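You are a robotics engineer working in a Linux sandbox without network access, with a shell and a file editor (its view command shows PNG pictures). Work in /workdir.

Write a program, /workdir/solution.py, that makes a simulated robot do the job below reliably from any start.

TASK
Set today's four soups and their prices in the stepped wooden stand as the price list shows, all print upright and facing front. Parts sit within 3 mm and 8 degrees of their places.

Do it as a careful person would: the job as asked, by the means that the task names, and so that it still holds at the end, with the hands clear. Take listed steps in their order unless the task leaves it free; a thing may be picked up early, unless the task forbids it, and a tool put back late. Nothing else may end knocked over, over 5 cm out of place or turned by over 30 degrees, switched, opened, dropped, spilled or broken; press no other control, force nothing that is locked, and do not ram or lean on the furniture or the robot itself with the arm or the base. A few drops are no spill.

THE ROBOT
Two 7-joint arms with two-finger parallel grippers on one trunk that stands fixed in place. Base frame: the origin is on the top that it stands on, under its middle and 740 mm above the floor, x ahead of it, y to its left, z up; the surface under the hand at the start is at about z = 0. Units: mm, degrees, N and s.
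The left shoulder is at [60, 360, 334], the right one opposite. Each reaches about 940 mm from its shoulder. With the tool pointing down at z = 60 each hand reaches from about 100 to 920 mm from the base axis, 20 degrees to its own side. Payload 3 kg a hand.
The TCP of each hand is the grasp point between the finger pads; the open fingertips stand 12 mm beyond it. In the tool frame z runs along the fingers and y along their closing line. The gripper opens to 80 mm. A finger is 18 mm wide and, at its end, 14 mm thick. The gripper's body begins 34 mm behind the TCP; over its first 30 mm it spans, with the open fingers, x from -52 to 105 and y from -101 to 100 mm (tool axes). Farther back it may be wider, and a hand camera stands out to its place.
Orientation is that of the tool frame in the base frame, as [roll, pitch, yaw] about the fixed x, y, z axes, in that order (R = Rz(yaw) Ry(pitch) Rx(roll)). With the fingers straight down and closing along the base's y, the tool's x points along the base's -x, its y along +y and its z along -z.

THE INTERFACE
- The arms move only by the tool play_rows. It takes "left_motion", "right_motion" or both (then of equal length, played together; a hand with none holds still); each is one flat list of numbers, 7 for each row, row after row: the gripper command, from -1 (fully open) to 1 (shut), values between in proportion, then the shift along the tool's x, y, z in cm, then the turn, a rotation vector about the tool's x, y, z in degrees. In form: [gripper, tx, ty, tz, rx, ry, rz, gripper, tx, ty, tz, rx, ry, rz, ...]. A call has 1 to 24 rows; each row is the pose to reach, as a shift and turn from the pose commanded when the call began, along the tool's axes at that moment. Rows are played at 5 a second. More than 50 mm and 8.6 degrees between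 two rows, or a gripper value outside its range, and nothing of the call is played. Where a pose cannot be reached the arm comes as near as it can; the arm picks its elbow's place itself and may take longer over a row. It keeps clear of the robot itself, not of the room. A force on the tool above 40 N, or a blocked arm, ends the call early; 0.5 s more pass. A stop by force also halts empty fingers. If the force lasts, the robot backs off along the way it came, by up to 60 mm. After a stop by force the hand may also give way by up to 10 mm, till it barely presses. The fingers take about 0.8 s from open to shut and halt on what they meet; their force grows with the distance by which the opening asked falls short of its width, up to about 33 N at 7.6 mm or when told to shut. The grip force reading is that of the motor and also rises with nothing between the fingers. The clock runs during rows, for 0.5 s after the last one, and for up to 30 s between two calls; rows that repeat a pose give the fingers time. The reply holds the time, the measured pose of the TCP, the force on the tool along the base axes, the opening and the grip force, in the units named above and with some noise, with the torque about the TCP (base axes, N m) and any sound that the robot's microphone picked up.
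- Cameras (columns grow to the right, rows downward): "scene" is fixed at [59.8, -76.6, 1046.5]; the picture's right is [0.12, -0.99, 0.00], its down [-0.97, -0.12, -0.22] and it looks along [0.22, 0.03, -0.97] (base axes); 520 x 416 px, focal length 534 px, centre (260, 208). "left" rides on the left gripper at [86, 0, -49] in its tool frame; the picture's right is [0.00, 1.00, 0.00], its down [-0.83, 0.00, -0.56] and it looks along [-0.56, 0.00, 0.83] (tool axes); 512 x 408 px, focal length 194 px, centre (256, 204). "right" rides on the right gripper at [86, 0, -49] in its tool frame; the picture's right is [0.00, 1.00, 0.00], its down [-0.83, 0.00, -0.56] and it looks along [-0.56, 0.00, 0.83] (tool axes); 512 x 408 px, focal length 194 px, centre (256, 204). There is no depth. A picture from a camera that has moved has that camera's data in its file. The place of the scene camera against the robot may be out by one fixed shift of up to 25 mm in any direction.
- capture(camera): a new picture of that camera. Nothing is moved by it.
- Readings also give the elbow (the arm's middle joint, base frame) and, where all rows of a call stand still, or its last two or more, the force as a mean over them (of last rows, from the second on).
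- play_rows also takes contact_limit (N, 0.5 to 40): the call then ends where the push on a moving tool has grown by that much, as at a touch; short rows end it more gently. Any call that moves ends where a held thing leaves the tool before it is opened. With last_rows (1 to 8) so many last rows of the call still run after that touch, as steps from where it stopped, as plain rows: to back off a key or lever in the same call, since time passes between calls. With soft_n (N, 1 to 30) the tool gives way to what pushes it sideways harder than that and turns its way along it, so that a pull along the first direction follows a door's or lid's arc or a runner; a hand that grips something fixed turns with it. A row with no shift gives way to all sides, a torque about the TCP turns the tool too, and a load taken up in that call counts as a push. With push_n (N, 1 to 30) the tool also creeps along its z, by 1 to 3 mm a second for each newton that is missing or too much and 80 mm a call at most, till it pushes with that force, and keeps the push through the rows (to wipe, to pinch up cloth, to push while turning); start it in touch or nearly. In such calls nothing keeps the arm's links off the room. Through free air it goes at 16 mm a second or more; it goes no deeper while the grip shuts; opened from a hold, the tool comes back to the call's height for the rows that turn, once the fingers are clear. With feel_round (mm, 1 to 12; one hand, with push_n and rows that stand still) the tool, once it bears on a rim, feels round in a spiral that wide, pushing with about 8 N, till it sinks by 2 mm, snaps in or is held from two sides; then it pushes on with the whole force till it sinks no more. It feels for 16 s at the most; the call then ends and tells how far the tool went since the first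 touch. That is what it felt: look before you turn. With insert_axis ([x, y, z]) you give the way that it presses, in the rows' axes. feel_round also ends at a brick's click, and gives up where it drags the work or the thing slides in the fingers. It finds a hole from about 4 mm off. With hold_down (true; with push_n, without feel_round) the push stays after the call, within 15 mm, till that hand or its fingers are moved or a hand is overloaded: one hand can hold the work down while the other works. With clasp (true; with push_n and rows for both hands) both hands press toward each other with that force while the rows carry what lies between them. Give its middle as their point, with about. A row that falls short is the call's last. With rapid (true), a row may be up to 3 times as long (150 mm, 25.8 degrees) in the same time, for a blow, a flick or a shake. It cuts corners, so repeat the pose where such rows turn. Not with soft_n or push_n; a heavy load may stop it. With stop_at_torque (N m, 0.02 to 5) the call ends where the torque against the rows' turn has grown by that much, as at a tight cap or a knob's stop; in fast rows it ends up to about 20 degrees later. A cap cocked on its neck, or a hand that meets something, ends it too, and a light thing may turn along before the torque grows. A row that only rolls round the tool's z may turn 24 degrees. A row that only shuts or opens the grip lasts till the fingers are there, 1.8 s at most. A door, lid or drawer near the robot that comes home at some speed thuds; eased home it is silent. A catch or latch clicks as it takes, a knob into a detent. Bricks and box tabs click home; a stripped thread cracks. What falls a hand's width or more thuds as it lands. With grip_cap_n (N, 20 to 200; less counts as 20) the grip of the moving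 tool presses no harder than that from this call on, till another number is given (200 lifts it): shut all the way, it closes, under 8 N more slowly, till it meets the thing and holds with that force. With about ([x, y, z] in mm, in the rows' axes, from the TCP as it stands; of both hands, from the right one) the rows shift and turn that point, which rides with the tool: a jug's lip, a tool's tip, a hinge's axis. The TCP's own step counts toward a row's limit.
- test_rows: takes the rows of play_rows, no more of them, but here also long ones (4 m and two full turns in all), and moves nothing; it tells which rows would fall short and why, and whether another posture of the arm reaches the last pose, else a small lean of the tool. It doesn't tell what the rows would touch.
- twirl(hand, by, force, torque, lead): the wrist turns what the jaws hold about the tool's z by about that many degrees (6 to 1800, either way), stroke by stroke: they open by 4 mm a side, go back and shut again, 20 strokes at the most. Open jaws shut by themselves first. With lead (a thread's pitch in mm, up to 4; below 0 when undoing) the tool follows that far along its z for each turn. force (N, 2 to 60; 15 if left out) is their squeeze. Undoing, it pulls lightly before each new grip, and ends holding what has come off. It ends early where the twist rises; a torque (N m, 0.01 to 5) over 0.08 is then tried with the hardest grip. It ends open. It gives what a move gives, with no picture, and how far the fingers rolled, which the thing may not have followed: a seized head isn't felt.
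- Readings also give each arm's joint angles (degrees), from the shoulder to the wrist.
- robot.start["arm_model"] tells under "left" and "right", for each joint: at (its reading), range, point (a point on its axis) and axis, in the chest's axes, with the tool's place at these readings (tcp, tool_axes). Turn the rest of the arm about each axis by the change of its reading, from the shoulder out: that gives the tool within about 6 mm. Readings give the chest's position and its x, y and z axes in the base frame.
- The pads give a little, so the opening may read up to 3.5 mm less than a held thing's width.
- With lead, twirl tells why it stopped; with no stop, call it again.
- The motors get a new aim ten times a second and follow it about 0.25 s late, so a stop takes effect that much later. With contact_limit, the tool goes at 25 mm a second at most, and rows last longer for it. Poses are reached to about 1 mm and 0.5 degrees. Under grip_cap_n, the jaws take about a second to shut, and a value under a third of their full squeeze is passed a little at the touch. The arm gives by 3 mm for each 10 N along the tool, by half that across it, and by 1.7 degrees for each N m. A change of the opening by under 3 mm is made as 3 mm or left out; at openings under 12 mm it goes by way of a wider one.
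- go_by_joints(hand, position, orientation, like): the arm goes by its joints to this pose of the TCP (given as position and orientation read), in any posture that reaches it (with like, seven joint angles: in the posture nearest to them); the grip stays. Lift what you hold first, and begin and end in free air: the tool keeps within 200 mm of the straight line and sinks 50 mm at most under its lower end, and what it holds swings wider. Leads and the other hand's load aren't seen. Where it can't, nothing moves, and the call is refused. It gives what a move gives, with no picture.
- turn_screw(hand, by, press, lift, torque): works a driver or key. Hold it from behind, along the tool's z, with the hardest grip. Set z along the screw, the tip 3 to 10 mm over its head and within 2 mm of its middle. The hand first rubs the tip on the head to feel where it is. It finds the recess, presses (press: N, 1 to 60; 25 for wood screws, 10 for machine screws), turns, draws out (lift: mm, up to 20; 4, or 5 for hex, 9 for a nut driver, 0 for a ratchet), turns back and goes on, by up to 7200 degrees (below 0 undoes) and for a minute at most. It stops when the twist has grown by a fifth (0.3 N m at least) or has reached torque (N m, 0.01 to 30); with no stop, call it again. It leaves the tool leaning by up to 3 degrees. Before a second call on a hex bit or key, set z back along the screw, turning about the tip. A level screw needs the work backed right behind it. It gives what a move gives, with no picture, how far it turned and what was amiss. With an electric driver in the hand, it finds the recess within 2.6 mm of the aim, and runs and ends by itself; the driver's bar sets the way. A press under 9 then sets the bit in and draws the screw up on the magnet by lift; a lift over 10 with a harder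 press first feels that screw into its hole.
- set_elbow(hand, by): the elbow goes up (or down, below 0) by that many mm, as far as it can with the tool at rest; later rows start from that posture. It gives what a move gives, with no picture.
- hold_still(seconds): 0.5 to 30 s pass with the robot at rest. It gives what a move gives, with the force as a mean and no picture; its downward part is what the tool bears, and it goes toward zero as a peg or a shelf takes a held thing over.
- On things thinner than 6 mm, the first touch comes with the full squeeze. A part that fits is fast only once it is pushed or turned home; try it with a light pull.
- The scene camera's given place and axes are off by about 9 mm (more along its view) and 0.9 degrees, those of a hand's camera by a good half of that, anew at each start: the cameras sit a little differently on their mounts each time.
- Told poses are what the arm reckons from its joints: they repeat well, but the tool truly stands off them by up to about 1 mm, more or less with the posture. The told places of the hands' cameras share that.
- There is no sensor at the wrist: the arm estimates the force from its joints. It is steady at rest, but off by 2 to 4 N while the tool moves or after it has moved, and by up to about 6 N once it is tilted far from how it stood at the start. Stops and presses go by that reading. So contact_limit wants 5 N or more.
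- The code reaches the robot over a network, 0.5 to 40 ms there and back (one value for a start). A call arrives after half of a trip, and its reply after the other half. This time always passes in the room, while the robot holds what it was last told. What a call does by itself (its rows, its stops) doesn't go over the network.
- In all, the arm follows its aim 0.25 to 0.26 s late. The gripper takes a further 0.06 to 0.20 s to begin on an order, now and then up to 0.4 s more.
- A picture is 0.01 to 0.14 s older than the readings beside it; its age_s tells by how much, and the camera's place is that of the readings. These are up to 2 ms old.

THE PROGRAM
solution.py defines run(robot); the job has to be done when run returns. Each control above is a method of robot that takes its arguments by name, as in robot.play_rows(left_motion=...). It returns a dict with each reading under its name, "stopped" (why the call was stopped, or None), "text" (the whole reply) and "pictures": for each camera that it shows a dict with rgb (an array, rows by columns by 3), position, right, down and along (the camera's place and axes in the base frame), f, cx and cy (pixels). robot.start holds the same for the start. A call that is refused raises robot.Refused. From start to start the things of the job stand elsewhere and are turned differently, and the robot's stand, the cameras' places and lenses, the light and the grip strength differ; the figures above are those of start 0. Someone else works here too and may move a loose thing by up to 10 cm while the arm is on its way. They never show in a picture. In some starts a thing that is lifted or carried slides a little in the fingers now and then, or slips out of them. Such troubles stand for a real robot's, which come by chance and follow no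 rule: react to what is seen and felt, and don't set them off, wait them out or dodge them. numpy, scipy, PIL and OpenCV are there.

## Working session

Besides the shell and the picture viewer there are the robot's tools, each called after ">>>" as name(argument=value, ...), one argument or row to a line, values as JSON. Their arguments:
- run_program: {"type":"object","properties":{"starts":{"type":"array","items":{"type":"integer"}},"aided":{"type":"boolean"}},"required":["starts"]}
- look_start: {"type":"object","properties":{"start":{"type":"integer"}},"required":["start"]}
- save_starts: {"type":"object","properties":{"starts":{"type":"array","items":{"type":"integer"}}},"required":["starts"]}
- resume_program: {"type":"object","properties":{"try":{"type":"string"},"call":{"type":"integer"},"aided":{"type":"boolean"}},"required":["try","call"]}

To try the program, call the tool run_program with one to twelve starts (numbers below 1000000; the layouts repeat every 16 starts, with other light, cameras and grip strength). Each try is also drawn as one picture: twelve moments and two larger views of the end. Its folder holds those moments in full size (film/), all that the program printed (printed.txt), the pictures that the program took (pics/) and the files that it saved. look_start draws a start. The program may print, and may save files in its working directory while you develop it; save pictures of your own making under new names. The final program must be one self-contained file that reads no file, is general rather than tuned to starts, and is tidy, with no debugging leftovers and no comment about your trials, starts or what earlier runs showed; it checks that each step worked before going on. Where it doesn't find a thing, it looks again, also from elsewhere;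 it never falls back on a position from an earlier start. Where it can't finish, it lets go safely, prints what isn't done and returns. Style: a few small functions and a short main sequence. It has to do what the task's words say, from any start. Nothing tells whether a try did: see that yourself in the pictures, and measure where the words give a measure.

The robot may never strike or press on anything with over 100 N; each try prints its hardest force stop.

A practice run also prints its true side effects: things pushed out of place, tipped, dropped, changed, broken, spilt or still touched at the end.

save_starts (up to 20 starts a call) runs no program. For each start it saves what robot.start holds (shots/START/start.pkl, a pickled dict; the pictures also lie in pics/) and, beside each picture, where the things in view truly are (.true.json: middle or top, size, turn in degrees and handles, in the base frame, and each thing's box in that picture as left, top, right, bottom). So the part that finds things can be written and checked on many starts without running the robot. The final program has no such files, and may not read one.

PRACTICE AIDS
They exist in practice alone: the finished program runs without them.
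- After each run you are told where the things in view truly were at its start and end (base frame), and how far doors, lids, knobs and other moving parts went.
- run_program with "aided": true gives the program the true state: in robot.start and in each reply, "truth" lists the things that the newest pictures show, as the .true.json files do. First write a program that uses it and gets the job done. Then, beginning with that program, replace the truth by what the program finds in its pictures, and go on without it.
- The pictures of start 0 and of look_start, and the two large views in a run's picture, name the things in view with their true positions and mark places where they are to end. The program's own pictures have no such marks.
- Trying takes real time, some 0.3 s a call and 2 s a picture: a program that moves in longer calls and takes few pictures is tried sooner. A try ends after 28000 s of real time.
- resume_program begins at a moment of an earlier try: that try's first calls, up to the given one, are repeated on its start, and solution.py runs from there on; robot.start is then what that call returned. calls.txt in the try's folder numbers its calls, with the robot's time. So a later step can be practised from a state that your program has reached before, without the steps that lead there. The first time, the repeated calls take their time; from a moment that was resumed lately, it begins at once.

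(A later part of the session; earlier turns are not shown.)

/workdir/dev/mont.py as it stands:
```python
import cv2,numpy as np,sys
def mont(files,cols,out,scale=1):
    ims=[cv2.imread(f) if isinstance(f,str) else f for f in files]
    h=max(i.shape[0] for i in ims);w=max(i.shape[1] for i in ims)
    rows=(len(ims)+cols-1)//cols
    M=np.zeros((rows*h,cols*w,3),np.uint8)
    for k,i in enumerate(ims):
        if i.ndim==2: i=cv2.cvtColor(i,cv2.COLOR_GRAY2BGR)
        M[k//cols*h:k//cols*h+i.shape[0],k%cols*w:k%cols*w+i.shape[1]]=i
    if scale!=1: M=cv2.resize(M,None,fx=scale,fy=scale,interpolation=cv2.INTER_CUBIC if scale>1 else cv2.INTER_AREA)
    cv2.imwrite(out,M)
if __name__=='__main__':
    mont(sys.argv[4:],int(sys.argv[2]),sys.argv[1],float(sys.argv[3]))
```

```bash
cd /workdir; cat dev/hook_log.py dev/hook_drop.py dev/ld.py; for s in 104 107 108; do wc -l runs/031_start$s/notes.txt; done; ls runs/031_start104
```

```text
import pickle, time, traceback
OUT=[]; SHOTS=[]; RIG=[]; STATES=[]; CALLS=[]
def note(tag,*a):
    f=lambda v: np.round(v,1 if np.ndim(v) else 2).tolist() if isinstance(v,(np.ndarray,float,np.floating,list)) else v
    OUT.append('%4d %3d c%d '%(RIG[0].reading['time'],len(SHOTS),len(CALLS))+tag+' '+' '.join(str(f(v)) for v in a))
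    open('notes.txt','a').write(OUT[-1]+'\n')
_run=run; _Rig=Rig
class Rig(_Rig):
    def __init__(s,*a): _Rig.__init__(s,*a); RIG.append(s)
def _init(self,*a):
    Exception.__init__(self,*a); r=RIG[0]
    note('!!'+type(self).__name__,str(a[0])[:120],*[r.tool(x)[:3,3].round().astype(int) for x in r.arms if r.tool(x)[2,3]<900],'/'.join([f.name for f in traceback.extract_stack()[-7:-1] if f.name[0] not in '<_']))
Trouble.__init__=_init
def state(w,**k):
    STATES.append(dict(k,n=len(SHOTS),stand=w.stand,clutter=w.clutter,props=w.props,placed=list(w.placed),parts=[(p.bar,p.pose,p.sharp.copy(),p.print,p.stray) for p in w.parts]))
_look_around=look_around
def look_around(rig):
    n=len(SHOTS); _look_around(rig); w=rig.world; M=match(w)
    note('survey','parts',len(w.parts),'placed',len(w.placed),'matched',len(M),'of',len(w.wanted)-len(w.placed),'clutter',len(w.clutter),'unread',sum(p.sharp[0]<=READABLE for p in w.parts),
         'lying',*[np.r_[p.pose[:3,3],p.pose[2,:3]] for p in w.parts if p.pose[2,2]<.9 or p.stray],'cpu',round(time.process_time()))
    state(w,kind='survey',first=n)
_find_strays=find_strays
def find_strays(rig):
    state(rig.world,kind='strays',first=len(SHOTS)-len(rig.world.views)); _find_strays(rig)
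_examine=examine
def examine(rig,spot,half):
    n=len(SHOTS); r=_examine(rig,spot,half); state(rig.world,kind='examine',first=n,spot=spot,bar=half is BAR,found=r and r.pose); return r
def run(robot):
    t0=time.time()
    class R:
        Refused=robot.Refused; start=robot.start
        def __getattr__(s,k):
            def f(**a):
                rig=RIG[0]; c=dict(k=k,a=a,q=[rig.joints(x) for x in rig.arms]); CALLS.append(c)
                try: r=getattr(robot,k)(**a)
                except robot.Refused as e: c['refused']=str(e); raise
                c['r']={x:v for x,v in r.items() if x!='pictures' and (x!='text' or k=='test_rows')}
                if r.get('stopped') and ('blocked' in r['stopped'] or 'passed its' in r['stopped']): note('STOP',k,r['stopped'][:100],*[r[h+'_position'] for h in('left','right')])
                if k=='capture':
                    world=rig.world; camera=a['camera']; a=[a for a in rig.arms if a.name==camera][0]
                    SHOTS.append(dict(r['pictures'][camera],name=camera,tool=rig.tool(a),q=c['q'],opening=a.opening,truth=r.get('truth',[]),
                       load=a.load and (a.load.part.bar,a.load.in_hand,1,a.load.width),stand=world.stand,contents=world.contents(),placed=list(world.placed)))
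                return r
            return f
    try:
        _run(R())
    finally:
        rig=RIG[0]; world=rig.world
        print('real',round(time.time()-t0),'cpu',round(time.process_time()),'pics',len(SHOTS))
        pickle.dump(dict(shots=SHOTS,states=STATES,calls=CALLS,start=dict(robot.start),stand=world.stand,board=world.board,edges=world.edges,clutter=world.clutter,wanted=world.wanted,
            mounts={a.name:a.mount_error for a in rig.arms},parts=[(p.bar,p.pose,p.sharp,p.print) for p in world.parts]),open('log.pkl','wb'))

_insert=insert; RND=np.random.default_rng(int(time.time()*1000)%100000); WHEN=sorted(RND.choice(np.arange(2,17),2,replace=False))
def insert(rig,arm,put,place):
    w=rig.world
    if not WHEN or len(w.placed)<WHEN[0]: return _insert(rig,arm,put,place)
    WHEN.pop(0); part=arm.load.part; rig.travel(arm,put.posture)
    p=apply(w.stand,[RND.uniform(-140,140),RND.uniform(-70,90),0]); t=rig.tool(arm); d=p[:2]-t[:2,3]; d*=min(1,90/norm(d))
    goal=shift(*d,RND.uniform(0,20))@t@turn(2,RND.uniform(-25,25))
    if rig.hand_gaps(arm,goal[None],rig.airspace(arm,arm.hand()))[0]<12: goal=t
    if rig.can_slide(arm,goal): rig.slide(arm,goal,contact_limit=8)
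    at=rig.tool(arm)@arm.load.in_hand; arm.load=None; rig.grip(arm,50)
    note('DROP',part.bar,place,apply(inverse(w.stand),at[:3,3]))
    raise Trouble('staged drop')
import sys,glob,pickle,time; sys.path.insert(0,'/workdir/dev')
import numpy as np,cv2
from mont import mont
np.set_printoptions(suppress=True,precision=2,linewidth=170)
def load_src():
    import types
    m=types.ModuleType('m'); 
    for f in sorted(glob.glob('/workdir/src/*.py')): exec(compile(open(f).read(),f,'exec'),m.__dict__)
    return m
m=load_src(); globals().update({k:v for k,v in m.__dict__.items() if not k.startswith('__')})
def data(path):
    d=pickle.load(open(path,'rb')); arms={h:Arm(h,d['start']) for h in('left','right')}; V=[]
    for s in d['log']:
        if s['name']!='scene':
            b=np.r_[MAST_BALLS,arms['left'].foot_balls,arms['right'].foot_balls]
            v=View(s,arms[s['name']],s['tool'],b); v.tag=s['tag']; v.raw=s['rgb']; V.append(v)
    return d,arms,V
def tpose(t): return shift(*t['centre'])@turn(2,t['yaw'])
def xyy(T): return np.r_[T[:3,3],np.degrees(np.arctan2(T[1,0],T[0,0]))]
def rectv(v,T,w,h,s,img=None):
    a,b=np.meshgrid((np.arange(int(w*s))+.5)/s-w/2,h/2-(np.arange(int(h*s))+.5)/s)
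    p=v.project(apply(T,np.stack([a,b,0*a],-1))).astype(np.float32)
    return cv2.remap(v.raw[...,::-1].copy() if img is None else img,p[...,0],p[...,1],cv2.INTER_CUBIC)
def cached(s):
    d,arms,V=data(f'/workdir/runs/006_start{s}/log.pkl'); T,me=pickle.load(open('/workdir/dev/cal.pkl','rb'))[s]
    for h in arms: arms[h].mount_error=me[h]
    return d,arms,V,T
def survey_log(path):
    d=pickle.load(open(path+'/log.pkl','rb'))
    class R: start=d['start']
    rig=Rig(R); w=rig.world; A={a.name:a for a in rig.arms}
    for h in A: A[h].mount_error=d['mounts'][h]
    for s in d['shots']:
        A[s['name']].opening=s['opening']
        v=View(s,A[s['name']],s['tool'],np.concatenate([MAST_BALLS]+[rig.body(a,q) for a,q in zip(rig.arms,s['q'])])); v.raw=s['rgb']; w.views.append(v)
    for a in rig.arms: a.opening=80.
    w.stand,w.board,w.edges,w.clutter,w.wanted=[d[k] for k in('stand','board','edges','clutter','wanted')]
    for bar,P,sh,pr in d['parts']:
        p=Part(BAR if bar else BLOCK,P); p.sharp,p.print=sh,pr; w.parts.append(p)
    return d,rig,w
def draw_world(w,truth=(),bg=None):
    if bg is None: bg=bare_chart(w.views,(3,13))
    im=cv2.cvtColor(np.uint8(60+195*bg.T[::-1,::-1]).copy(),cv2.COLOR_GRAY2BGR)
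    px=lambda p:np.int32(np.c_[799-(p[:,1]+800)/2,449-(p[:,0]+100)/2])
    def dr(b,c):
        pts=apply(b[0],b[1]*np.array(list(m.itertools.product((-1,1),repeat=3)))); cv2.polylines(im,[cv2.convexHull(px(pts))],True,c,1)
    for b in w.clutter: dr(b,(255,120,0))
    for p in w.parts:
        dr(p.box,(0,160,0)); a=px(apply(p.pose,[(0,0,0),(0,-30,0)])); cv2.line(im,tuple(map(int,a[0])),tuple(map(int,a[1])),(0,0,255))
        cv2.putText(im,'%.1f'%p.sharp[0],tuple(map(int,a[0]+(8,-6))),0,.35,(200,0,200))
    return im
def worlds():
    start,W=pickle.load(open('/workdir/dev/worlds.pkl','rb'))
    class R: pass
    R.start=start; rig=Rig(R); 
    def get(s):
        d=W[s]; w=World(rig.arms); rig.world=w
        w.stand,w.board,w.edges,w.clutter,w.wanted=[d[k] for k in('stand','board','edges','clutter','wanted')]
        for bar,P,sh,pr,l in d['parts']:
            p=Part(BAR if bar else BLOCK,P); p.sharp,p.print,p.name=sh.copy(),pr,l; w.parts.append(p)
        return w
    return rig,get
def exec_log(path):
    d=pickle.load(open(path+'/log.pkl','rb'))
    class R: start=d['start']
    rig=Rig(R); w=rig.world; A={a.name:a for a in rig.arms}
    for h in A: A[h].mount_error=d['mounts'][h]
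    w.stand,w.board,w.edges,w.clutter,w.wanted=[d[k] for k in('stand','board','edges','clutter','wanted')]
    def view(i):
        s=d['shots'][i]; a=A[s['name']]; a.opening=s['opening']
        if a.red_gain is None and i!=(j:=[k for k,x in enumerate(d['shots']) if x['name']==s['name']][0]): view(j); a.opening=s['opening']
        L=s['load']; a.load=L and m.SimpleNamespace(part=Part(BAR if L[0] else BLOCK,s['tool']@L[1]),in_hand=L[1],across=L[2] if len(L)>2 else 1,width=L[3] if len(L)>2 else 16)
        v=View(s,a,s['tool'],np.concatenate([MAST_BALLS]+[rig.body(a,q) for a,q in zip(rig.arms,s['q'])])); v.raw=s['rgb']; v.s=s; v.held=a.load; a.load=None
        return v
    return d,rig,w,view
def overlay(v,sets,crop=(156,60,356,360),z=3,gain=1.6):
    x0,y0,x1,y1=crop
    im=cv2.resize(np.uint8(np.clip(255*(v.raw[y0:y1,x0:x1,::-1]/255.)**(1/gain),0,255)),None,fx=z,fy=z,interpolation=cv2.INTER_CUBIC)
    for pts,c in sets:
        for p in v.project(pts):
            q=(p+0.5-(x0,y0))*z-0.5
            if abs(q).max()<5000: cv2.circle(im,tuple(np.int32(q*16)),16,c,-1,cv2.LINE_AA,4)
    return im
2280 runs/031_start104/notes.txt
214 runs/031_start107/notes.txt
3110 runs/031_start108/notes.txt
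calls.txt
film
film.png
log.pkl
notes.txt
pics
printed.txt
solution.py
```

```bash
cd /workdir; cat src/g_rig.py src/h_survey.py
```

```text
# ------------------------------------------------------------------ moving

DOWN = np.diag([-1.0, 1, -1, 1])
FINGER_ROW = 38  # the fingertips reach up to this row below a picture's middle
TRAVEL_GAP = 12.0
TOUCH = 8.0  # N
BODY_GAP = 14.0  # the robot keeps at least this far from itself
TUCKED, ORDINARY = np.array([0, -30, 0, 120, 0, 75, 0]), np.array([150, 80, 70, 170, 70, 140, 200])


class Rig:
    """The robot with its latest readings, moved so that it keeps clear of what is known to be there."""

    def __init__(self, robot):
        self.robot, self.reading = robot, robot.start
        self.arms = [Arm(name, robot.start) for name in ("right", "left")]
        self.world, self.random = World(self.arms), np.random.default_rng(0)

    def call(self, control, **arguments):
        try:
            self.reading = getattr(self.robot, control)(**arguments)
        except self.robot.Refused as refusal:
            raise NoWay(f"{control} was refused: {refusal}")
        stopped = self.reading["stopped"]
        for arm in self.arms:
            arm.opening = round(self.reading[arm.name + "_opening"])
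            if arm.load and (arm.opening < 10 or "left the tool" in (stopped or "")):
                arm.load = None
                raise Trouble("a part slipped out of the fingers")
        return stopped

    def imagine(self, **changes):
        """The robot in a world that differs from the real one, to plan with."""
        rig = copy.copy(self)
        rig.world = copy.copy(self.world)
        vars(rig.world).update(changes)
        return rig

    def other(self, arm):
        return self.arms[arm is self.arms[0]]

    def joints(self, arm):
        return np.array(self.reading[arm.name + "_joint angles"])

    def tool(self, arm):
        return told_tool(self.reading, arm.name)

    def body(self, arm, q):
        """The balls around an arm in a posture."""
        return np.r_[arm.foot_balls, np.c_[arm.balls(arm.frames(q))[0], LINK_BALLS[:, 4]]]

    def scene(self, arm, boxes, hand, other_posture=None):
        """What an arm carries and what it has to avoid; the other arm rests unless its posture is given."""
        other = self.other(arm)
        q = other.rest if other_posture is None else other_posture
        boxes = boxes + [(other.tool(q) @ where, half) for where, half in other.hand()]
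        balls = np.r_[MAST_BALLS, self.body(other, q) + (0, 0, 0, BODY_GAP), other.base_balls]
        return SimpleNamespace(boxes=stack(boxes), balls=balls, base=arm.base_balls.copy(), hand=stack(hand))

    def airspace(self, arm, hand, other_posture=None):
        """The scene for quick moves, which keep farther from everything."""
        scene = self.scene(arm, self.world.hazards(), hand, other_posture)
        scene.balls[:, 3] += 15
        scene.base[:, 3] += 8
        return scene

    def hand_gaps(self, arm, tools, scene):
        """The room to spare around the hand at these tool poses."""
        return np.minimum(box_gaps(tools[:, None] @ scene.hand[0], scene.hand[1], scene.boxes).min(1), self.body_gaps(arm, tools, scene))

    def body_gaps(self, arm, tools, scene):
        """The room to spare between the hand at these tool poses and the rest of the robot."""
        balls = np.r_[scene.balls, scene.base]
        return (point_gaps(balls[:, :3], tools[:, None] @ scene.hand[0], scene.hand[1]) - balls[:, 3:]).min((1, 2))

    def link_gaps(self, arm, q, scene):
        """The room to spare around the arm's links in these postures."""
        frames = arm.frames(q)
        middles, radii = arm.balls(frames), LINK_BALLS[:, 4]

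        def to_balls(mine, others, sizes):
            return (norm(middles[:, mine, None] - others, axis=-1) - radii[mine, None] - sizes).min((1, 2))

        def to_hand(mine):
            gaps = point_gaps(middles[:, mine], frames[:, -1:] @ scene.hand[0], scene.hand[1])
            return (gaps - radii[mine, None]).min((1, 2))

        return np.min([(point_gaps(middles, *scene.boxes) - radii[:, None]).min((1, 2)),
                       to_balls(slice(None), scene.balls[:, :3], scene.balls[:, 3]) - 4,
                       to_balls(slice(11, None), scene.base[:, :3], scene.base[:, 3]) + 12,
                       to_balls(WRIST_BALLS, middles[:, None, UPPER_BALLS], radii[UPPER_BALLS]),
                       to_hand(UPPER_BALLS), to_hand(FORE_BALLS) + 10], 0)

    def gaps(self, arm, q, scene):
        return np.minimum(self.hand_gaps(arm, arm.frames(q)[:, -1], scene), self.link_gaps(arm, q, scene))

    def postures(self, arm, tool, scene, gap=TRAVEL_GAP):
        """The free postures for a tool pose, easiest first, with their costs."""
        q = arm.postures(tool)
        q = q[(arm.slack(q).min(1) > 3) & arm.may_reach(q)]
        if not len(q):
            return q, np.zeros(0)
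        gaps = self.link_gaps(arm, q, scene)
        costs = arm.strain(q) + np.maximum(40 - gaps, 0)
        order = [i for i in np.argsort(costs) if gaps[i] > gap]
        return q[order], costs[order]

    def route(self, arm, goal, scene, plain):
        """Postures to pass on a free way to the goal posture: a plain way if possible, else one found by chance, or None."""
        begin = self.joints(arm)
        need = min(TRAVEL_GAP if plain else 25, self.gaps(arm, [begin, goal], scene).min() - 0.5)

        def reach(a, b):
            """The last posture to which the straight way from a to b is free."""
            q = np.linspace(a, b, 3 + int(np.abs(b - a).max() / 3))
            for begun in range(0, len(q), 12):
                for blocked in np.flatnonzero(self.gaps(arm, q[begun:begun + 12], scene) <= need):
                    return q[max(begun + blocked - 4, 0)]
            return b

        def grow(tree, q):
            way = min(tree, key=lambda way: norm(way[-1] - q))
            tree.append(way + [reach(way[-1], q)])
            return tree[-1]

        if plain and reach(begin, goal) is goal:
            return [goal]
        trees = [[begin]], [[goal]]
        lifts = [arm.follow(q, shift(z=z) @ arm.tool(q)) for z in (70, 150) for q in (begin, goal) if plain]
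        for count in range(800):
            guess = self.random.normal(begin + (goal - begin) * np.clip(self.random.uniform(-0.2, 1.2), 0, 1), 10 + count / 15)
            guess = np.clip(guess + self.random.uniform() * (TUCKED - guess) * (TUCKED != 0), -ORDINARY, ORDINARY)
            if count < len(lifts) and lifts[count] is not None:
                guess = lifts[count][-1]
            way = grow(trees[count % 2], np.clip(guess, arm.low + 4, arm.high - 4))
            back = grow(trees[1 - count % 2], way[-1])
            if back[-1] is way[-1] and norm(way[-1] - way[0]) > 10:
                way, i = (way + back[-2::-1])[::1 - 2 * (count % 2)], 0
                while i < len(way) - 2:
                    skips = [j for j in range(i + 2, len(way) - (i == 0)) if reach(way[i], way[j]) is way[j]]
                    way[i + 1:max(skips, default=i + 1)], i = [], i + 1
                return way[1:]

    def hop(self, arm, a, b):
        """Go by the joints from posture a to b, in legs that keep the tool near a straight line."""
        places = arm.frames(np.linspace(a, b, 9))[:, -1, :3, 3]
        bow = norm(places - np.linspace(places[0], places[-1], 9), axis=1).max()
        if bow > 140 or places[:, 2].min() < places[::8, 2].min() - 35:
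            self.hop(arm, a, (a + b) / 2)
            return self.hop(arm, (a + b) / 2, b)
        tool = arm.tool(b)
        with warnings.catch_warnings(action="ignore"):
            angles = Rotation.from_matrix(tool[:3, :3]).as_euler("xyz", degrees=True)
        if stopped := self.call("go_by_joints", hand=arm.name, position=tool[:3, 3].tolist(), orientation=angles.tolist(), like=b.tolist()):
            raise Trouble(stopped)
        if norm(np.diff(arm.balls(arm.frames([b, self.joints(arm)])), axis=0), axis=2).max() > 45:
            raise NoWay(f"the {arm.name} arm took another posture")

    def travel(self, arm, goal):
        """Bring the arm through free air into a posture, after the other one has made room."""
        other = self.other(arm)
        if np.abs(between(self.tool(arm), arm.tool(goal))).max() < 3:
            return
        if goal is not arm.rest:
            self.rest(other)
        for attempt in range(4):
            way = self.route(arm, goal, self.airspace(arm, arm.hand(), self.joints(other)), plain=not attempt)
            if not way:
                break
            with contextlib.suppress(NoWay):
                for q in way:
                    self.hop(arm, self.joints(arm), q)
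                return
        arm.dead_ends.append(goal)
        raise NoWay(f"no free way for the {arm.name} arm")

    def rest(self, arm):
        if norm(self.tool(arm)[:3, 3] - arm.tool(arm.rest)[:3, 3]) > 30:
            self.travel(arm, arm.rest)

    def raise_hands(self):
        rows = [float(value) for k in range(1, 5) for value in (-1, 2 * k, 0, -4 * k, 0, 0, 0)]
        self.call("play_rows", left_motion=rows, right_motion=rows)

    def rows(self, arm, goal, stride):
        way = between(self.tool(arm), goal)
        count = int(min(24, np.ceil(max(norm(way[:3]) / stride, norm(way[3:]) / 6, 1))))
        return [value for part in np.linspace(0, 1, count + 1)[1:]
                for value in (arm.command, *(way[:3] * part / 10).tolist(), *(way[3:] * part).tolist())]

    def slide(self, arm, goal, stride=30.0, **limits):
        """Move the tool straight to a pose; tells why it was stopped, if it was."""
        return self.call("play_rows", **{arm.name + "_motion": self.rows(arm, goal, stride)}, **limits)

    def push_down(self, arm, shifts, **terms):
        """Press the tool down lightly while it goes through these shifts (base axes)."""
        axes = self.tool(arm)[:3, :3]
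        rows = [value for step in shifts for value in (arm.command, *(step @ axes / 10).tolist(), 0, 0, 0)]
        self.call("play_rows", **{arm.name + "_motion": rows}, push_n=TOUCH, insert_axis=(-UP @ axes).tolist(), **terms)

    def can_slide(self, arm, goal):
        reply = self.robot.test_rows(**{arm.name + "_motion": self.rows(arm, goal, 30.0)})
        return "fall short" not in reply["text"]

    def grip(self, arm, opening):
        arm.command = float(1 - opening / 40)
        self.call("play_rows", **{arm.name + "_motion": [arm.command, 0, 0, 0, 0, 0, 0] * 2})

    def picture(self, arm):
        self.call("hold_still", seconds=0.5)
        shot = self.robot.capture(camera=arm.name)["pictures"][arm.name]
        view = View(shot, arm, self.tool(arm), np.concatenate([MAST_BALLS] + [self.body(a, self.joints(a)) for a in self.arms]))
        if self.world.settled:
            self.world.check_stand(view)
        return view

    def viewpoints(self, arm, corners, worth, heading=None, whole=True):
        """Free postures from which a hand's camera sees these rectangles, whole or their middles, each with its worth."""
        stride = 1 + len(corners) // 20
        q, cameras = arm.lookouts[::stride], arm.lookout_tools[::stride] @ arm.mount @ arm.mount_error
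        sharp = np.concatenate([sharpness(some, arm.focal, corners, FINGER_ROW) for some in np.array_split(cameras, 8)])
        liking = self.random.uniform(0.97, 1, len(q)) * arm.may_reach(q)
        liking /= 1 + arm.strain(q) / 1000 + np.abs(q - self.joints(arm)).sum(1) / 2000
        for view in self.world.views:
            liking[norm(cameras[:, :3, 3] - view.camera[:3, 3], axis=1) < 40] *= 0.5
        if heading is not None:
            liking *= cameras[:, :3, 0] @ turn(2, heading)[:3, 0] > 0.75
        bounds, screens = worth(sharp) * liking, self.world.screens()
        scene, found, points = self.airspace(arm, arm.hand()), [(0, None)], probes(corners)[:, 0 if whole else -1:].reshape(-1, 3)
        balls = np.r_[MAST_BALLS, self.body(self.other(arm), self.other(arm).rest)] + (0, 0, 0, 15)
        for batch in np.array_split(np.argsort(-bounds), len(q) // 50):
            if bounds[batch[0]] * 0.9 <= max(value for value, _ in found):
                break
            for i in batch[self.gaps(arm, q[batch], scene) > TRAVEL_GAP + 2]:
                blocked = hidden(cameras[i, :3, 3], points, screens, np.r_[balls, self.body(arm, q[i])])
                found.append((worth(sharp[i] * ~blocked.reshape(len(corners), -1).any(1)) * liking[i], q[i]))
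        return found[1:]

    def look(self, corners, worth, least=0.0, arms=None, **terms):
        """Take and keep the picture of these rectangles that is worth most, if one is worth more than least."""
        for _ in range(8):
            options = [(value, arm, q) for arm in arms or self.arms for value, q in self.viewpoints(arm, corners, worth, **terms)]
            value, arm, q = max(options, key=lambda option: option[0], default=(least, None, None))
            if value <= least:
                return None
            with contextlib.suppress(NoWay):
                self.travel(arm, q)
                self.world.views.append(self.picture(arm))
                return self.world.views[-1]


# ------------------------------------------------------------------ looking around

def gain(have, need):
    """The worth of a view: how much nearer it brings rectangles to being seen as finely as needed."""
    before = np.minimum(np.array(have) / need, 1) ** 2
    return lambda sharp: np.maximum(np.minimum(sharp / need, 1) ** 2 - before, 0).sum(-1)


def cover(rig, corners, need, count, least, arms=None):
    """Take up to count pictures, so that these rectangles are seen as finely as needed."""
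    for _ in range(count if len(corners) else 0):
        have = np.max([view.sharpness(corners, rig.world.screens()) for view in rig.world.views] + [0 * corners[:, 0, 0]], 0)
        if not rig.look(corners, gain(have, need), least, arms):
            return


def table_patches(spots, half):
    return rectangles(np.array([shift(x, y, 18) for x, y in spots]).reshape(-1, 4, 4), (half, half))


def overlook(rig):
    """Take a few pictures of the whole table with each hand."""
    for arm in rig.arms:
        side = np.sign(arm.shoulder[1])
        cover(rig, table_patches(itertools.product(range(30, 720, 95), side * np.arange(-100, 720, 100)), 5), 0.4, 3, 2, [arm])


def calibrate(rig):
    """Fit the stand and the cameras' mounts together, in close pictures from all sides."""
    world = rig.world
    corners = rectangles(world.stand @ shift(z=50), STAND_HALF + 15)[None]
    for arm, heading in itertools.product(rig.arms, range(0, 360, 90)):
        rig.look(corners, gain([0], 1.0), 0.1, [arm], heading=heading)
    for pockets, reaches in ((False, [12, 8, 5, 3]), (True, [2, 2, 2])):
        world.stand, share = fit(world.stand, [20, 20, 0, 0, 0, 5], world.views, stand_model(pockets=pockets), reaches, rig.arms)
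    if share < 0.7:
        raise Trouble("the stand was not seen clearly")


def study_list(rig):
    """Read the price list from close by."""
    world = rig.world
    for _ in range(3):
        view = rig.look(rectangles(world.board @ shift(y=135, z=5), (215, 115))[None], gain([0], 1.2))
        if view:
            board, share = fit(find_list(world.views), [20, 15, 20, 2, 5, 3], [view], list_model, [12, 8, 5, 3, 2, 2])
            if share > 0.55:
                world.board, world.wanted = board, read_list(view, board)
                return
    raise Trouble("the price list could not be read")


def take_stock(world):
    """Keep the parts that the pictures still show where they stood, and add those that they show elsewhere."""
    world.parts = [part for part in world.parts if not part.stray and part.is_there(world.views, world.screens(part))]
    world.parts += find_parts(world.views, world.screens())
    for part in world.parts:
        part.refit(world.views, world.screens(part))
        part.study(world.views, world.screens(part))


def read_parts(rig, parts):
    """Look at the fronts of these parts until all are legible or no viewpoint shows more."""
    world = rig.world
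    for _ in range(30):
        parts = [part for part in parts if part in world.parts]
        faces = [face for part in parts for face in part.unread()]
        view = faces and rig.look(np.array([face[0] for face in faces]), gain([face[1] for face in faces], LEGIBLE * 1.1), 0.1)
        if not view:
            return
        for part in parts:
            screens = world.screens(part)
            if view in clearest(world.views, part.pose[:3, 3], screens):
                if not part.has_its_colour([view], screens):
                    world.parts.remove(part)
                    continue
                part.refit(world.views, screens)
                part.study(world.views, screens)


def survey(rig):
    """Find and read the parts that rest on the table."""
    world = rig.world
    take_stock(world)
    for _ in range(3):
        known = list(world.parts)
        spots = [(low + high) / 2 for low, high in tiles(world.unexplained(), 30)]
        cover(rig, table_patches([spot for spot in spots if spot[0] < world.edges[0] - 150], 6), 0.7, 6, 0.5)
        read_parts(rig, world.parts)
        take_stock(world)
        if world.parts == known:
            break


def find_furniture(rig):
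    """Find the stand, the list and the table's edges for the first time."""
    world = rig.world
    rig.look(rectangles(shift(560) @ turn(2, -90) @ turn(0, LIST_LEAN) @ shift(y=150), (330, 150))[None], gain([0], 1.0))
    world.stand, world.board = find_stand(world.views, rig.random), find_list(world.views)
    if world.board is None:
        raise Trouble("the price list was not found")
    world.measure_table()
    calibrate(rig)
    study_list(rig)
    world.measure_table()


def find_stand_again(rig):
    world, model = rig.world, stand_model(rig.world.contents())
    rig.look(rectangles(world.stand @ shift(z=50), STAND_HALF + 60)[None], gain([0], 1.0))
    if fit(world.stand, [3, 3, 0, 0, 0, 1], world.views, model, [3, 2])[1] < 0.6:
        world.stand = find_stand(world.views, rig.random)
    world.stand, share = fit(world.stand, [3, 3, 0, 0, 0, 1], world.views, stand_model(world.contents()), [3, 2])
    if share < 0.6:
        raise Trouble("the stand was not seen clearly")


def get_bearings(rig):
    """Look over the whole table afresh."""
    world = rig.world
    world.settled, world.views = False, []
    if not world.wanted:
        world.edges = None
    overlook(rig)
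    if world.wanted:
        find_stand_again(rig)
    else:
        find_furniture(rig)
    world.settled = True
```

```bash
cd /workdir; cat src/e_parts.py src/f_world.py src/h_trays.py
```

```text
# ------------------------------------------------------------------ the bars and blocks

FRONT, BACK, TOP, BOTTOM = range(4)
FACE_TURNS = np.array([turn(0, 90), turn(2, 180) @ turn(0, 90), turn(0, 0), turn(0, 180),
                       turn(2, 90) @ turn(0, 90), turn(2, -90) @ turn(0, 90)])
TELLING, LEGIBLE = 0.45, 0.9  # pixels a millimetre that tell print from none, and one print from another
UPRIGHT, FLAT, ON_END = turn(0, 0), turn(0, -90), turn(1, 90)


class Part:
    """A name bar or a number block."""

    def __init__(self, half, where):
        self.half, self.pose, self.bar = half, where, half[0] > 30
        self.sizes = np.abs(half @ FACE_TURNS[:, :3, :3]).round(3)
        self.faces = np.array([face @ shift(z=size[2]) for face, size in zip(FACE_TURNS, self.sizes)])
        self.edges = [outline(rectangles(face, size[:2])[[0, 1, 2, 3, 0]], 4) for face, size in zip(self.faces, self.sizes)]
        self.print, self.sharp = None, np.zeros(4)
        self.home, self.handled, self.stray, self.warnings = where, False, False, 4

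    @property
    def box(self):
        return self.pose, self.half

    @property
    def upright(self):
        return bool(self.pose[2, 2] > 0.99)

    def label(self, face):
        """The pose and half sizes of the field on a face that may bear print."""
        blank = 3.5 if face in (FRONT, BACK) and self.sharp[BOTTOM] else 0
        return self.pose @ self.faces[face] @ shift(y=blank), self.sizes[face, :2] - (8 if self.bar else 2.5, 2 + blank)

    def model(self, screens):
        """The part's edges for fit(): its outline, and the rim of the face that the light falls on."""
        def model(view, where):
            eye, lit, found = apply(inverse(where), view.camera[:3, 3]), (FACE_TURNS[:, :3, 2] @ where[2, :3]).argmax(), []
            for face, edges in enumerate(self.edges):
                if apply(inverse(self.faces[face]), eye)[2] > 0:
                    outward = np.cross(edges[:, 1], FACE_TURNS[face, :3, 2])
                    crease = ((eye - edges[:, 0]) * outward).sum(1) > 0
                    bright = (crease | self.bar) & (face == lit)
                    seen = view.sees(apply(where, edges[:, 0]), screens)
                    found += [(edges[seen & bright], edges[seen & ~bright & ~crease])]
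            if not found:
                return []
            rim, outer = map(np.concatenate, zip(*found))
            return [(view.grey, rim, 0.03), (-np.abs(view.green), outer, 0.1) if self.bar else (-view.grey, outer, 0.06)]
        return model

    def has_its_colour(self, views, screens):
        """Whether these views show black where a block should be, or cream where a bar should be."""
        points, colours = apply(self.pose, grid(*[(-0.6, 0, 0.6)] * 3) * self.half), []
        for view in views:
            pixels = view.project(points[view.sees(points, screens)])
            colours += zip(view.sample(view.green, pixels), view.sample(view.shade, pixels))
        (least_green, least_shade), (green, shade) = np.percentile(colours or [(1, 1)], [15, 50], axis=0)
        return least_green > -0.8 and green < 0.65 and (shade > 0.55 if self.bar else least_shade < 0.6)

    def settle(self, views, screens, reaches=(5, 3, 2)):
        """Fit the pose of a part that rests on the table; gives the share of its edges that agree."""
        level = np.abs(self.pose[2, :3])
        self.pose, share = fit(self.pose, np.r_[6 * (1 - level), 15 * level], views, self.model(screens), reaches)
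        return share

    def is_there(self, views, screens):
        views, probe = clearest(views, self.pose[:3, 3], screens), copy.copy(self)
        return probe.settle(views, screens) > 0.5 and coincide(self.pose, probe.pose) and self.has_its_colour(views, screens)

    def refit(self, views, screens):
        """Fit the pose anew in the clearest views; until the part is read, it may also turn out to lie otherwise."""
        if self.settle(clearest(views, self.pose[:3, 3], screens), screens) < 0.85 and self.sharp[FRONT] < LEGIBLE:
            other, _ = best_part(shift(*self.pose[:2, 3]) @ turn(2, yaw_of(self.pose)), self.half, views, screens)
            if not coincide(self.pose, other.pose):
                self.pose, self.sharp, self.print = other.pose, other.sharp, None

    def study(self, views, screens):
        """Turn the part's frame so that its front and top are the printed faces, and keep the print of its front."""
        def best_look(face):
            sharp = [view.sharpness(rectangles(*self.label(face))[None], screens)[0] for view in views]
            return max(sharp), views[np.argmax(sharp)]

        for pair, flip in (((TOP, BOTTOM), turn(1, 180)), ((FRONT, BACK), turn(2, 180))):
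            (sharp, view), face = max(((best_look(face), face) for face in pair), key=lambda look: look[0][0])
            if sharp > max(TELLING, self.sharp[pair[1]]):
                self.sharp[pair[1]] = sharp
                if (np.percentile(ink(view.patch(*self.label(face))), 93) > (0.14 if self.bar else 0.3)) != (face == pair[0]):
                    self.pose, self.sharp[FRONT] = self.pose @ flip, 0
        sharp, view = best_look(FRONT)
        if self.upright and self.sharp[BACK] and sharp > max(TELLING, self.sharp[FRONT]):
            self.sharp[FRONT], self.print = sharp, glyph(ink(view.patch(*self.label(FRONT))))

    def unread(self):
        """The faces that still have to be looked at, each with how finely it was seen."""
        faces = ([FRONT] if self.sharp[BACK] else [FRONT, BACK]) * self.upright + ([] if self.sharp[BOTTOM] else [TOP, BOTTOM])
        return [(rectangles(*self.label(face)), self.sharp[face]) for face in faces if self.sharp[face] < LEGIBLE]


def resting(spot, half, attitude):
    """The pose of a part that rests in this attitude on a level spot."""
    return spot @ shift(z=np.abs(attitude[2, :3]) @ half) @ attitude


def settled(part, where):
    """The pose in which a part comes to rest on the table, from one that is nearly level."""
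    return resting(shift(*where[:2, 3]), part.half, pose((0, 0, 0), aligned(where, UP, UP)[:3, :3]))


def coincide(a, b):
    way = inverse(a) @ b
    return norm(way[:3, 3]) < 6 and np.abs(np.diag(way)).min() > 0.94


def clearest(views, point, screens, count=4):
    """The nearest views that show a point."""
    showing = [view for view in views if view.sees(point[None], screens)[0]]
    return sorted(showing, key=lambda view: norm(view.camera[:3, 3] - point))[:count]


def best_part(spot, half, views, screens):
    """The part on a spot that fits the views best, with the share of its edges that agree."""
    views, fits = clearest(views, spot[:3, 3] + [0, 0, 16], screens), []
    for attitude, yaw in itertools.product((UPRIGHT, FLAT, ON_END), (0, 45, 90, 135)):
        if half is BLOCK or yaw == 0:
            part = Part(half, resting(spot @ turn(2, yaw), half, attitude))
            fits.append((part, part.settle(views, screens)))
    return max(fits, key=lambda pair: pair[1])


def bare_chart(views, heights):
    """How surely each cell is bare, because some view saw the table through it at one of these heights."""
    return np.clip(2 * np.max([view.chart(view.table, z) for view in views for z in heights], 0) - 0.8, 0, 1)


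def find_parts(views, screens):
    """The parts that explain the small things on the table, other than these screens."""
    parts, disc = [], cv2.getStructuringElement(cv2.MORPH_ELLIPSE, (27, 27))
    for half, heights, footprint in ((BAR, (3, 18, 33), (63, 9)), (BAR, (3, 13), (63, 19)), (BAR, (3, 60, 110), (19, 9)),
                                     (BLOCK, (3, 18, 33), (13, 9)), (BLOCK, (3, 13), (17, 11))):
        small = cv2.morphologyEx(1 - bare_chart(views, heights), cv2.MORPH_TOPHAT, disc)
        small[covered([part.box for part in parts] + screens[len(MAST_BOXES):], 6)] = 0
        for spot, _ in find_rectangles(small, footprint, 4 if half is BAR else 15, 0.45):
            others = screens + [other.box for other in parts]
            part, share = best_part(spot, half, views, others)
            if share > 0.5 and box_gaps(part.pose[None, None], half[None], stack(others)) > -4 \
                    and part.has_its_colour(clearest(views, part.pose[:3, 3], others), others):
                parts.append(part)
    return parts


# ------------------------------------------------------------------ what is known of the room

FAR = 1500.0
PROP_HEIGHT, STAND_HEIGHT = 52.0, STEP_TOPS[-1] - POCKET_DEPTH + 2 * BLOCK[2]


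def slab(height):
    return box((-FAR, FAR), (-FAR, FAR), (-FAR, height))


def walls(far, right, left):
    """The table, the walls at its far and left edges, the neighbour's things to its right and the unseen room behind."""
    return [slab(0), box((far - 15, FAR), (-FAR, FAR), (0, FAR)), box((-FAR, FAR), (left - 15, FAR), (0, FAR)),
            box((-FAR, FAR), (-FAR, right - 90), (0, 330)), box((-FAR, -330), (-FAR, FAR), (0, FAR))]


def list_box(board):
    return box((-214, 214), (0, 314), (-170, 0), board)


class World:
    """The things found so far, and the pictures since anything was last found to have moved."""

    def __init__(self, arms):
        self.arms, self.feet = arms, [foot for arm in arms for foot in arm.foot_boxes]
        self.stand = self.board = self.edges = None
        self.settled = False  # whether the stand's place is known
        self.headroom = 0  # for a bar that may stick out of the stand
        self.setbacks = 0  # rounds since the last progress
        self.wanted, self.placed = {}, {}  # prints and parts by step and column
        self.parts, self.clutter = [], []  # what lies about now
        self.originals, self.props = [], []  # and what did before anything was touched
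        self.views = []

    def pocket(self, place):
        """The pose of a part that sits in a pocket."""
        step, column = place
        return self.stand @ shift(POCKET_X[column], POCKET_Y[step], STEP_TOPS[step] - POCKET_DEPTH + BLOCK[2])

    def contents(self, without=None):
        """The loose and the placed parts, as boxes."""
        return [part.box for part in self.parts if part is not without] \
            + [(self.pocket(place), part.half) for place, part in self.placed.items() if part is not without]

    def screens(self, without=None):
        """The boxes that can block a view."""
        return MAST_BOXES + self.feet + self.contents(without) + (stand_boxes(self.stand) + [list_box(self.board)] if self.edges else [])

    def obstacles(self, without=None):
        return walls(*self.edges) + self.screens(without) + self.clutter

    def hazards(self):
        """What a quick move stays out of: also the space into which someone may have moved things."""
        if not self.edges:
            return walls(695, -560, 545) + MAST_BOXES + [slab(250), box((400, FAR), (-FAR, FAR), (0, 290))]
        near_stand = box(*np.outer(STAND_HALF + 100, (-1, 1)), (0, STAND_HEIGHT + self.headroom), self.stand)
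        return walls(*self.edges) + self.screens() + [slab(PROP_HEIGHT + 8), near_stand]

    def lacks(self, bar):
        """Whether bars, or blocks, are not accounted for."""
        kinds = [part.bar for part in self.parts + list(self.placed.values())]
        return kinds.count(bar) < [part.bar for part in self.originals].count(bar) \
            or any(bar == (place[1] == 0) for place in set(self.wanted) - set(self.placed) - set(match(self)))

    def forget(self, part):
        self.parts = [other for other in self.parts if other is not part]
        self.placed = {place: other for place, other in self.placed.items() if other is not part}

    def check_stand(self, view):
        """Make sure that the stand is still in its place, if this view shows enough of it."""
        spots = np.array([self.pocket(place) @ shift(z=POCKET_DEPTH - BLOCK[2]) for place in self.wanted])
        if (view.sharpness(rectangles(spots, BLOCK[:2]), MAST_BOXES + stand_boxes(self.stand)) > 0.4).sum() > 3:
            model = stand_model(self.contents())
            stand, share = fit(self.stand, [3, 3, 0, 0, 0, 1], [view], model, [3, 2])
            rim = model(view, stand)[0][1]
            inner, outer = (view.sample(view.green, view.project(apply(stand, rim[:, 0] + np.cross(rim[:, 1], side * UP))))
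                            for side in (-4, 4))
            miscoloured = (inner > 0.3).sum() + (outer < -0.8).sum() > 0.15 * len(rim) + 1.5
            if share < (0.55 if miscoloured else 0.25):
                raise Misfit("the stand has been moved")

    def measure_table(self):
        bare = cv2.morphologyEx(np.uint8(bare_chart(self.views, [0]) > 0.5), cv2.MORPH_OPEN, np.ones((9, 9)))
        pieces, _ = ndimage.label(bare)
        x, y = CELLS[(pieces > 0) & (np.bincount(pieces.ravel())[pieces] > 10000)].T
        self.edges = np.percentile(x, 99.9), *np.percentile(y, [0.05, 99.95])

    def table_cells(self):
        far, right, left = self.edges
        return covered([box((-50, far), (right, left), (0, 1))], -8)

    def unexplained(self):
        """The cells of the table that are neither bare nor under something known."""
        cells = (bare_chart(self.views, (3, 13)) < 0.5) & ~covered(self.screens(), 6)
        for arm in self.arms:
            cells &= norm(CELLS - arm.shoulder[:2], axis=2) > FOOT_BALLS[0, 3] + 6
        return cv2.morphologyEx(np.uint8(cells & self.table_cells()), cv2.MORPH_OPEN, np.ones((4, 4))) > 0


def tiles(cells, size):
    """For each square of a grid that holds some of these cells, the least and the greatest of them."""
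    spots = CELLS[cells]
    _, tile = np.unique(spots // size, axis=0, return_inverse=True)
    return [(spots[tile == i].min(0) - 1, spots[tile == i].max(0) + 1) for i in np.unique(tile)]


# ------------------------------------------------------------------ parts that have fallen

class Clue:
    """What a picture tells of a part that is not yet known, given the things that are."""

    def __init__(self, view, things, solids):
        ground = np.clip(np.maximum(2 * view.table - 0.8, -1.25 * view.green - 0.75), 0, 1)
        colourless = np.float32(np.clip(2 - 2 * np.abs(view.green), 0, 1) * (1 - ground))
        self.view, self.depths = view, view.depths(solids)
        self.usable = view.usable & np.isinf(view.depths([(where, half + 1.5) for where, half in things]))
        self.foreign = self.usable * cv2.morphologyEx(colourless, cv2.MORPH_OPEN, np.ones((3, 3)))
        self.ground = self.usable * ground

    def cover(self, image, poses, points, normals):
        """The sum of an image over what the picture would show of a surface in these poses."""
        view, local = self.view, inverse(self.view.camera) @ poses
        spots = apply(local, points)
        facing = np.maximum(-(unit(local[:, None, :3, 3]) @ local[:, :3, :3] @ normals.T)[:, 0], 0)
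        columns, rows = np.int32(np.clip(view.centre + 0.5 + view.focal * spots[..., :2] / spots[..., 2:], 0, view.size - 1)).T
        return (facing * image[rows, columns].T * (spots[..., 2] < self.depths[rows, columns].T + 2)).sum(1)


def skin(half):
    """Points spread over a box, and their normals, which are so long that its outline covers about 1."""
    part, points, normals = Part(half, None), [], []
    for face, size in zip(part.faces, part.sizes):
        counts = np.ceil(size[:2] / (3.2 if part.bar else 2.2))
        points.append(apply(face, grid(*[((2 * np.arange(n) + 1) / n - 1) * s for n, s in zip(counts, size)], [0])))
        normals += [face[:3, 2] * size[0] * size[1] / len(points[-1])] * len(points[-1])
    return np.concatenate(points), np.array(normals) * 4 / norm(normals, axis=1).sum()


def suspects(world, clues, bar):
    """Yields the points at which most pictures show something new that is as bright as a bar, or as dark as a block."""
    heights, votes = np.arange(8, 140, 8), []
    tones = [clue.foreign * (clue.view.shade > 0.55 if bar else cv2.erode(clue.view.shade, np.ones((7, 7))) < 0.6) for clue in clues]
    for z in heights:
        share = sum(clue.view.chart(tone, z) for clue, tone in zip(clues, tones)) / (sum(clue.view.chart(clue.usable, z) for clue in clues) + 1)
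        votes.append(blur(share, 2.5) * world.table_cells())
    votes = np.array(votes)
    while votes.max() > 0.25:
        layer, row, column = np.unravel_index(votes.argmax(), votes.shape)
        yield np.r_[CELLS[row, column], heights[layer]]
        votes[:, norm(CELLS - CELLS[row, column], axis=2) < (70 if bar else 30)] = 0


def fit_stray(half, spot, clues, solids, random):
    """The pose near a spot in which a part best fills the new outlines in the pictures, resting on the solids."""
    surface, images, (places, sizes) = skin(half), [clue.foreign - clue.ground for clue in clues], stack(solids)
    near = point_gaps(spot[None], places, sizes)[0] < 2 * norm(half) + 10

    def merit(poses):
        gaps = box_gaps(poses[:, None], half[None], (places[near], sizes[near]), 0.0)[:, 0]
        return np.mean([clue.cover(image, poses, *surface) for clue, image in zip(clues, images)], 0) \
            + 0.04 * np.minimum(gaps + 0.7, 0) - 0.002 * poses[:, 2, 3]

    poses = shift(*spot) @ twist(random.normal(0, (5, 5, 9, 150, 150, 150), (1500, 6))) \
        @ twist(np.outer(random.uniform(-0.8, 0.8, 1500), (half[0], 0, 0, 0, 0, 0)))
    return climb(poses, merit, np.r_[2 + half / 6, 18, [min(18, 450 / half[0])] * 2], np.geomspace(150, 8, 25), random)[0]


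def gather_clues(rig, views, without=None):
    """The clues in these views, and the solids that a fallen part may rest on."""
    world = rig.world
    things = world.contents(without) + [list_box(world.board)] + world.feet
    solids = things + stand_solids(world.stand) + MAST_BOXES + [slab(0)]
    return [Clue(view, things + world.props + walls(*world.edges)[1:], solids) for view in views], solids


def examine(rig, spot, half):
    """Look at a spot from all sides; gives the part that lies there, if there is one."""
    world, views = rig.world, []
    for lean, heading in ((0, 0), (50, 0), (50, 90), (50, 180), (50, 270)):
        face = pose(spot + 8 * UP, (world.stand @ turn(2, heading) @ turn(0, lean))[:3, :3])
        views += filter(None, [rig.look(rectangles(face, (half[0] + 15,) * 2)[None], gain([0], 1.6), 0.02, whole=False)])
    if len(views) < 3:
        return None
    clues, solids = gather_clues(rig, views)
    part = Part(half, fit_stray(half, spot, clues, solids, rig.random))
    filled, empty, around = (np.mean([clue.cover(getattr(clue, image), part.pose[None], *skin(half + margin)) for clue in clues])
                             for image, margin in (("foreign", 0), ("ground", 0), ("foreign", 10)))
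    note("stray", part.bar, spot, part.pose[:3, 3], part.pose[2, :3], filled, empty, around, part.has_its_colour(views, world.screens()))
    if filled > max(0.15, 3 * empty, 1.25 * around) and part.has_its_colour(views, world.screens()):
        part.stray = True
        return part


def find_strays(rig):
    """Search for the parts that are not accounted for: they may lie on the stand, or lean on something."""
    world = rig.world
    for half in (BAR, BLOCK):
        for _ in range(4):
            if not world.lacks(half is BAR):
                break
            spots = first(suspects(world, gather_clues(rig, world.views)[0], half is BAR), 3)
            stray = first(filter(None, (examine(rig, spot, half) for spot in spots)))
            if not stray:
                break
            world.parts.append(stray)


def inspect_stand(rig):
    """Look into the stand, and strike off the parts that are no longer in their pockets."""
    world = rig.world
    views = [rig.look(rectangles(world.stand @ shift(x, z=50), (90, 115))[None], gain([0], 1.2), heading=heading)
             for x, heading in ((-70, 0), (70, 90), (-70, 180), (70, 270))]
    for place, part in list(world.placed.items()):
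        clues, _ = gather_clues(rig, filter(None, views), part)
        filled, empty = (sum(clue.cover(getattr(clue, image), world.pocket(place)[None], *skin(part.half)) for clue in clues)
                         for image in ("foreign", "ground"))
        note("inspect", place, filled[0], empty[0])
        if empty > filled * (0.5 if part.bar else 5) + 0.1:
            world.forget(part)
```

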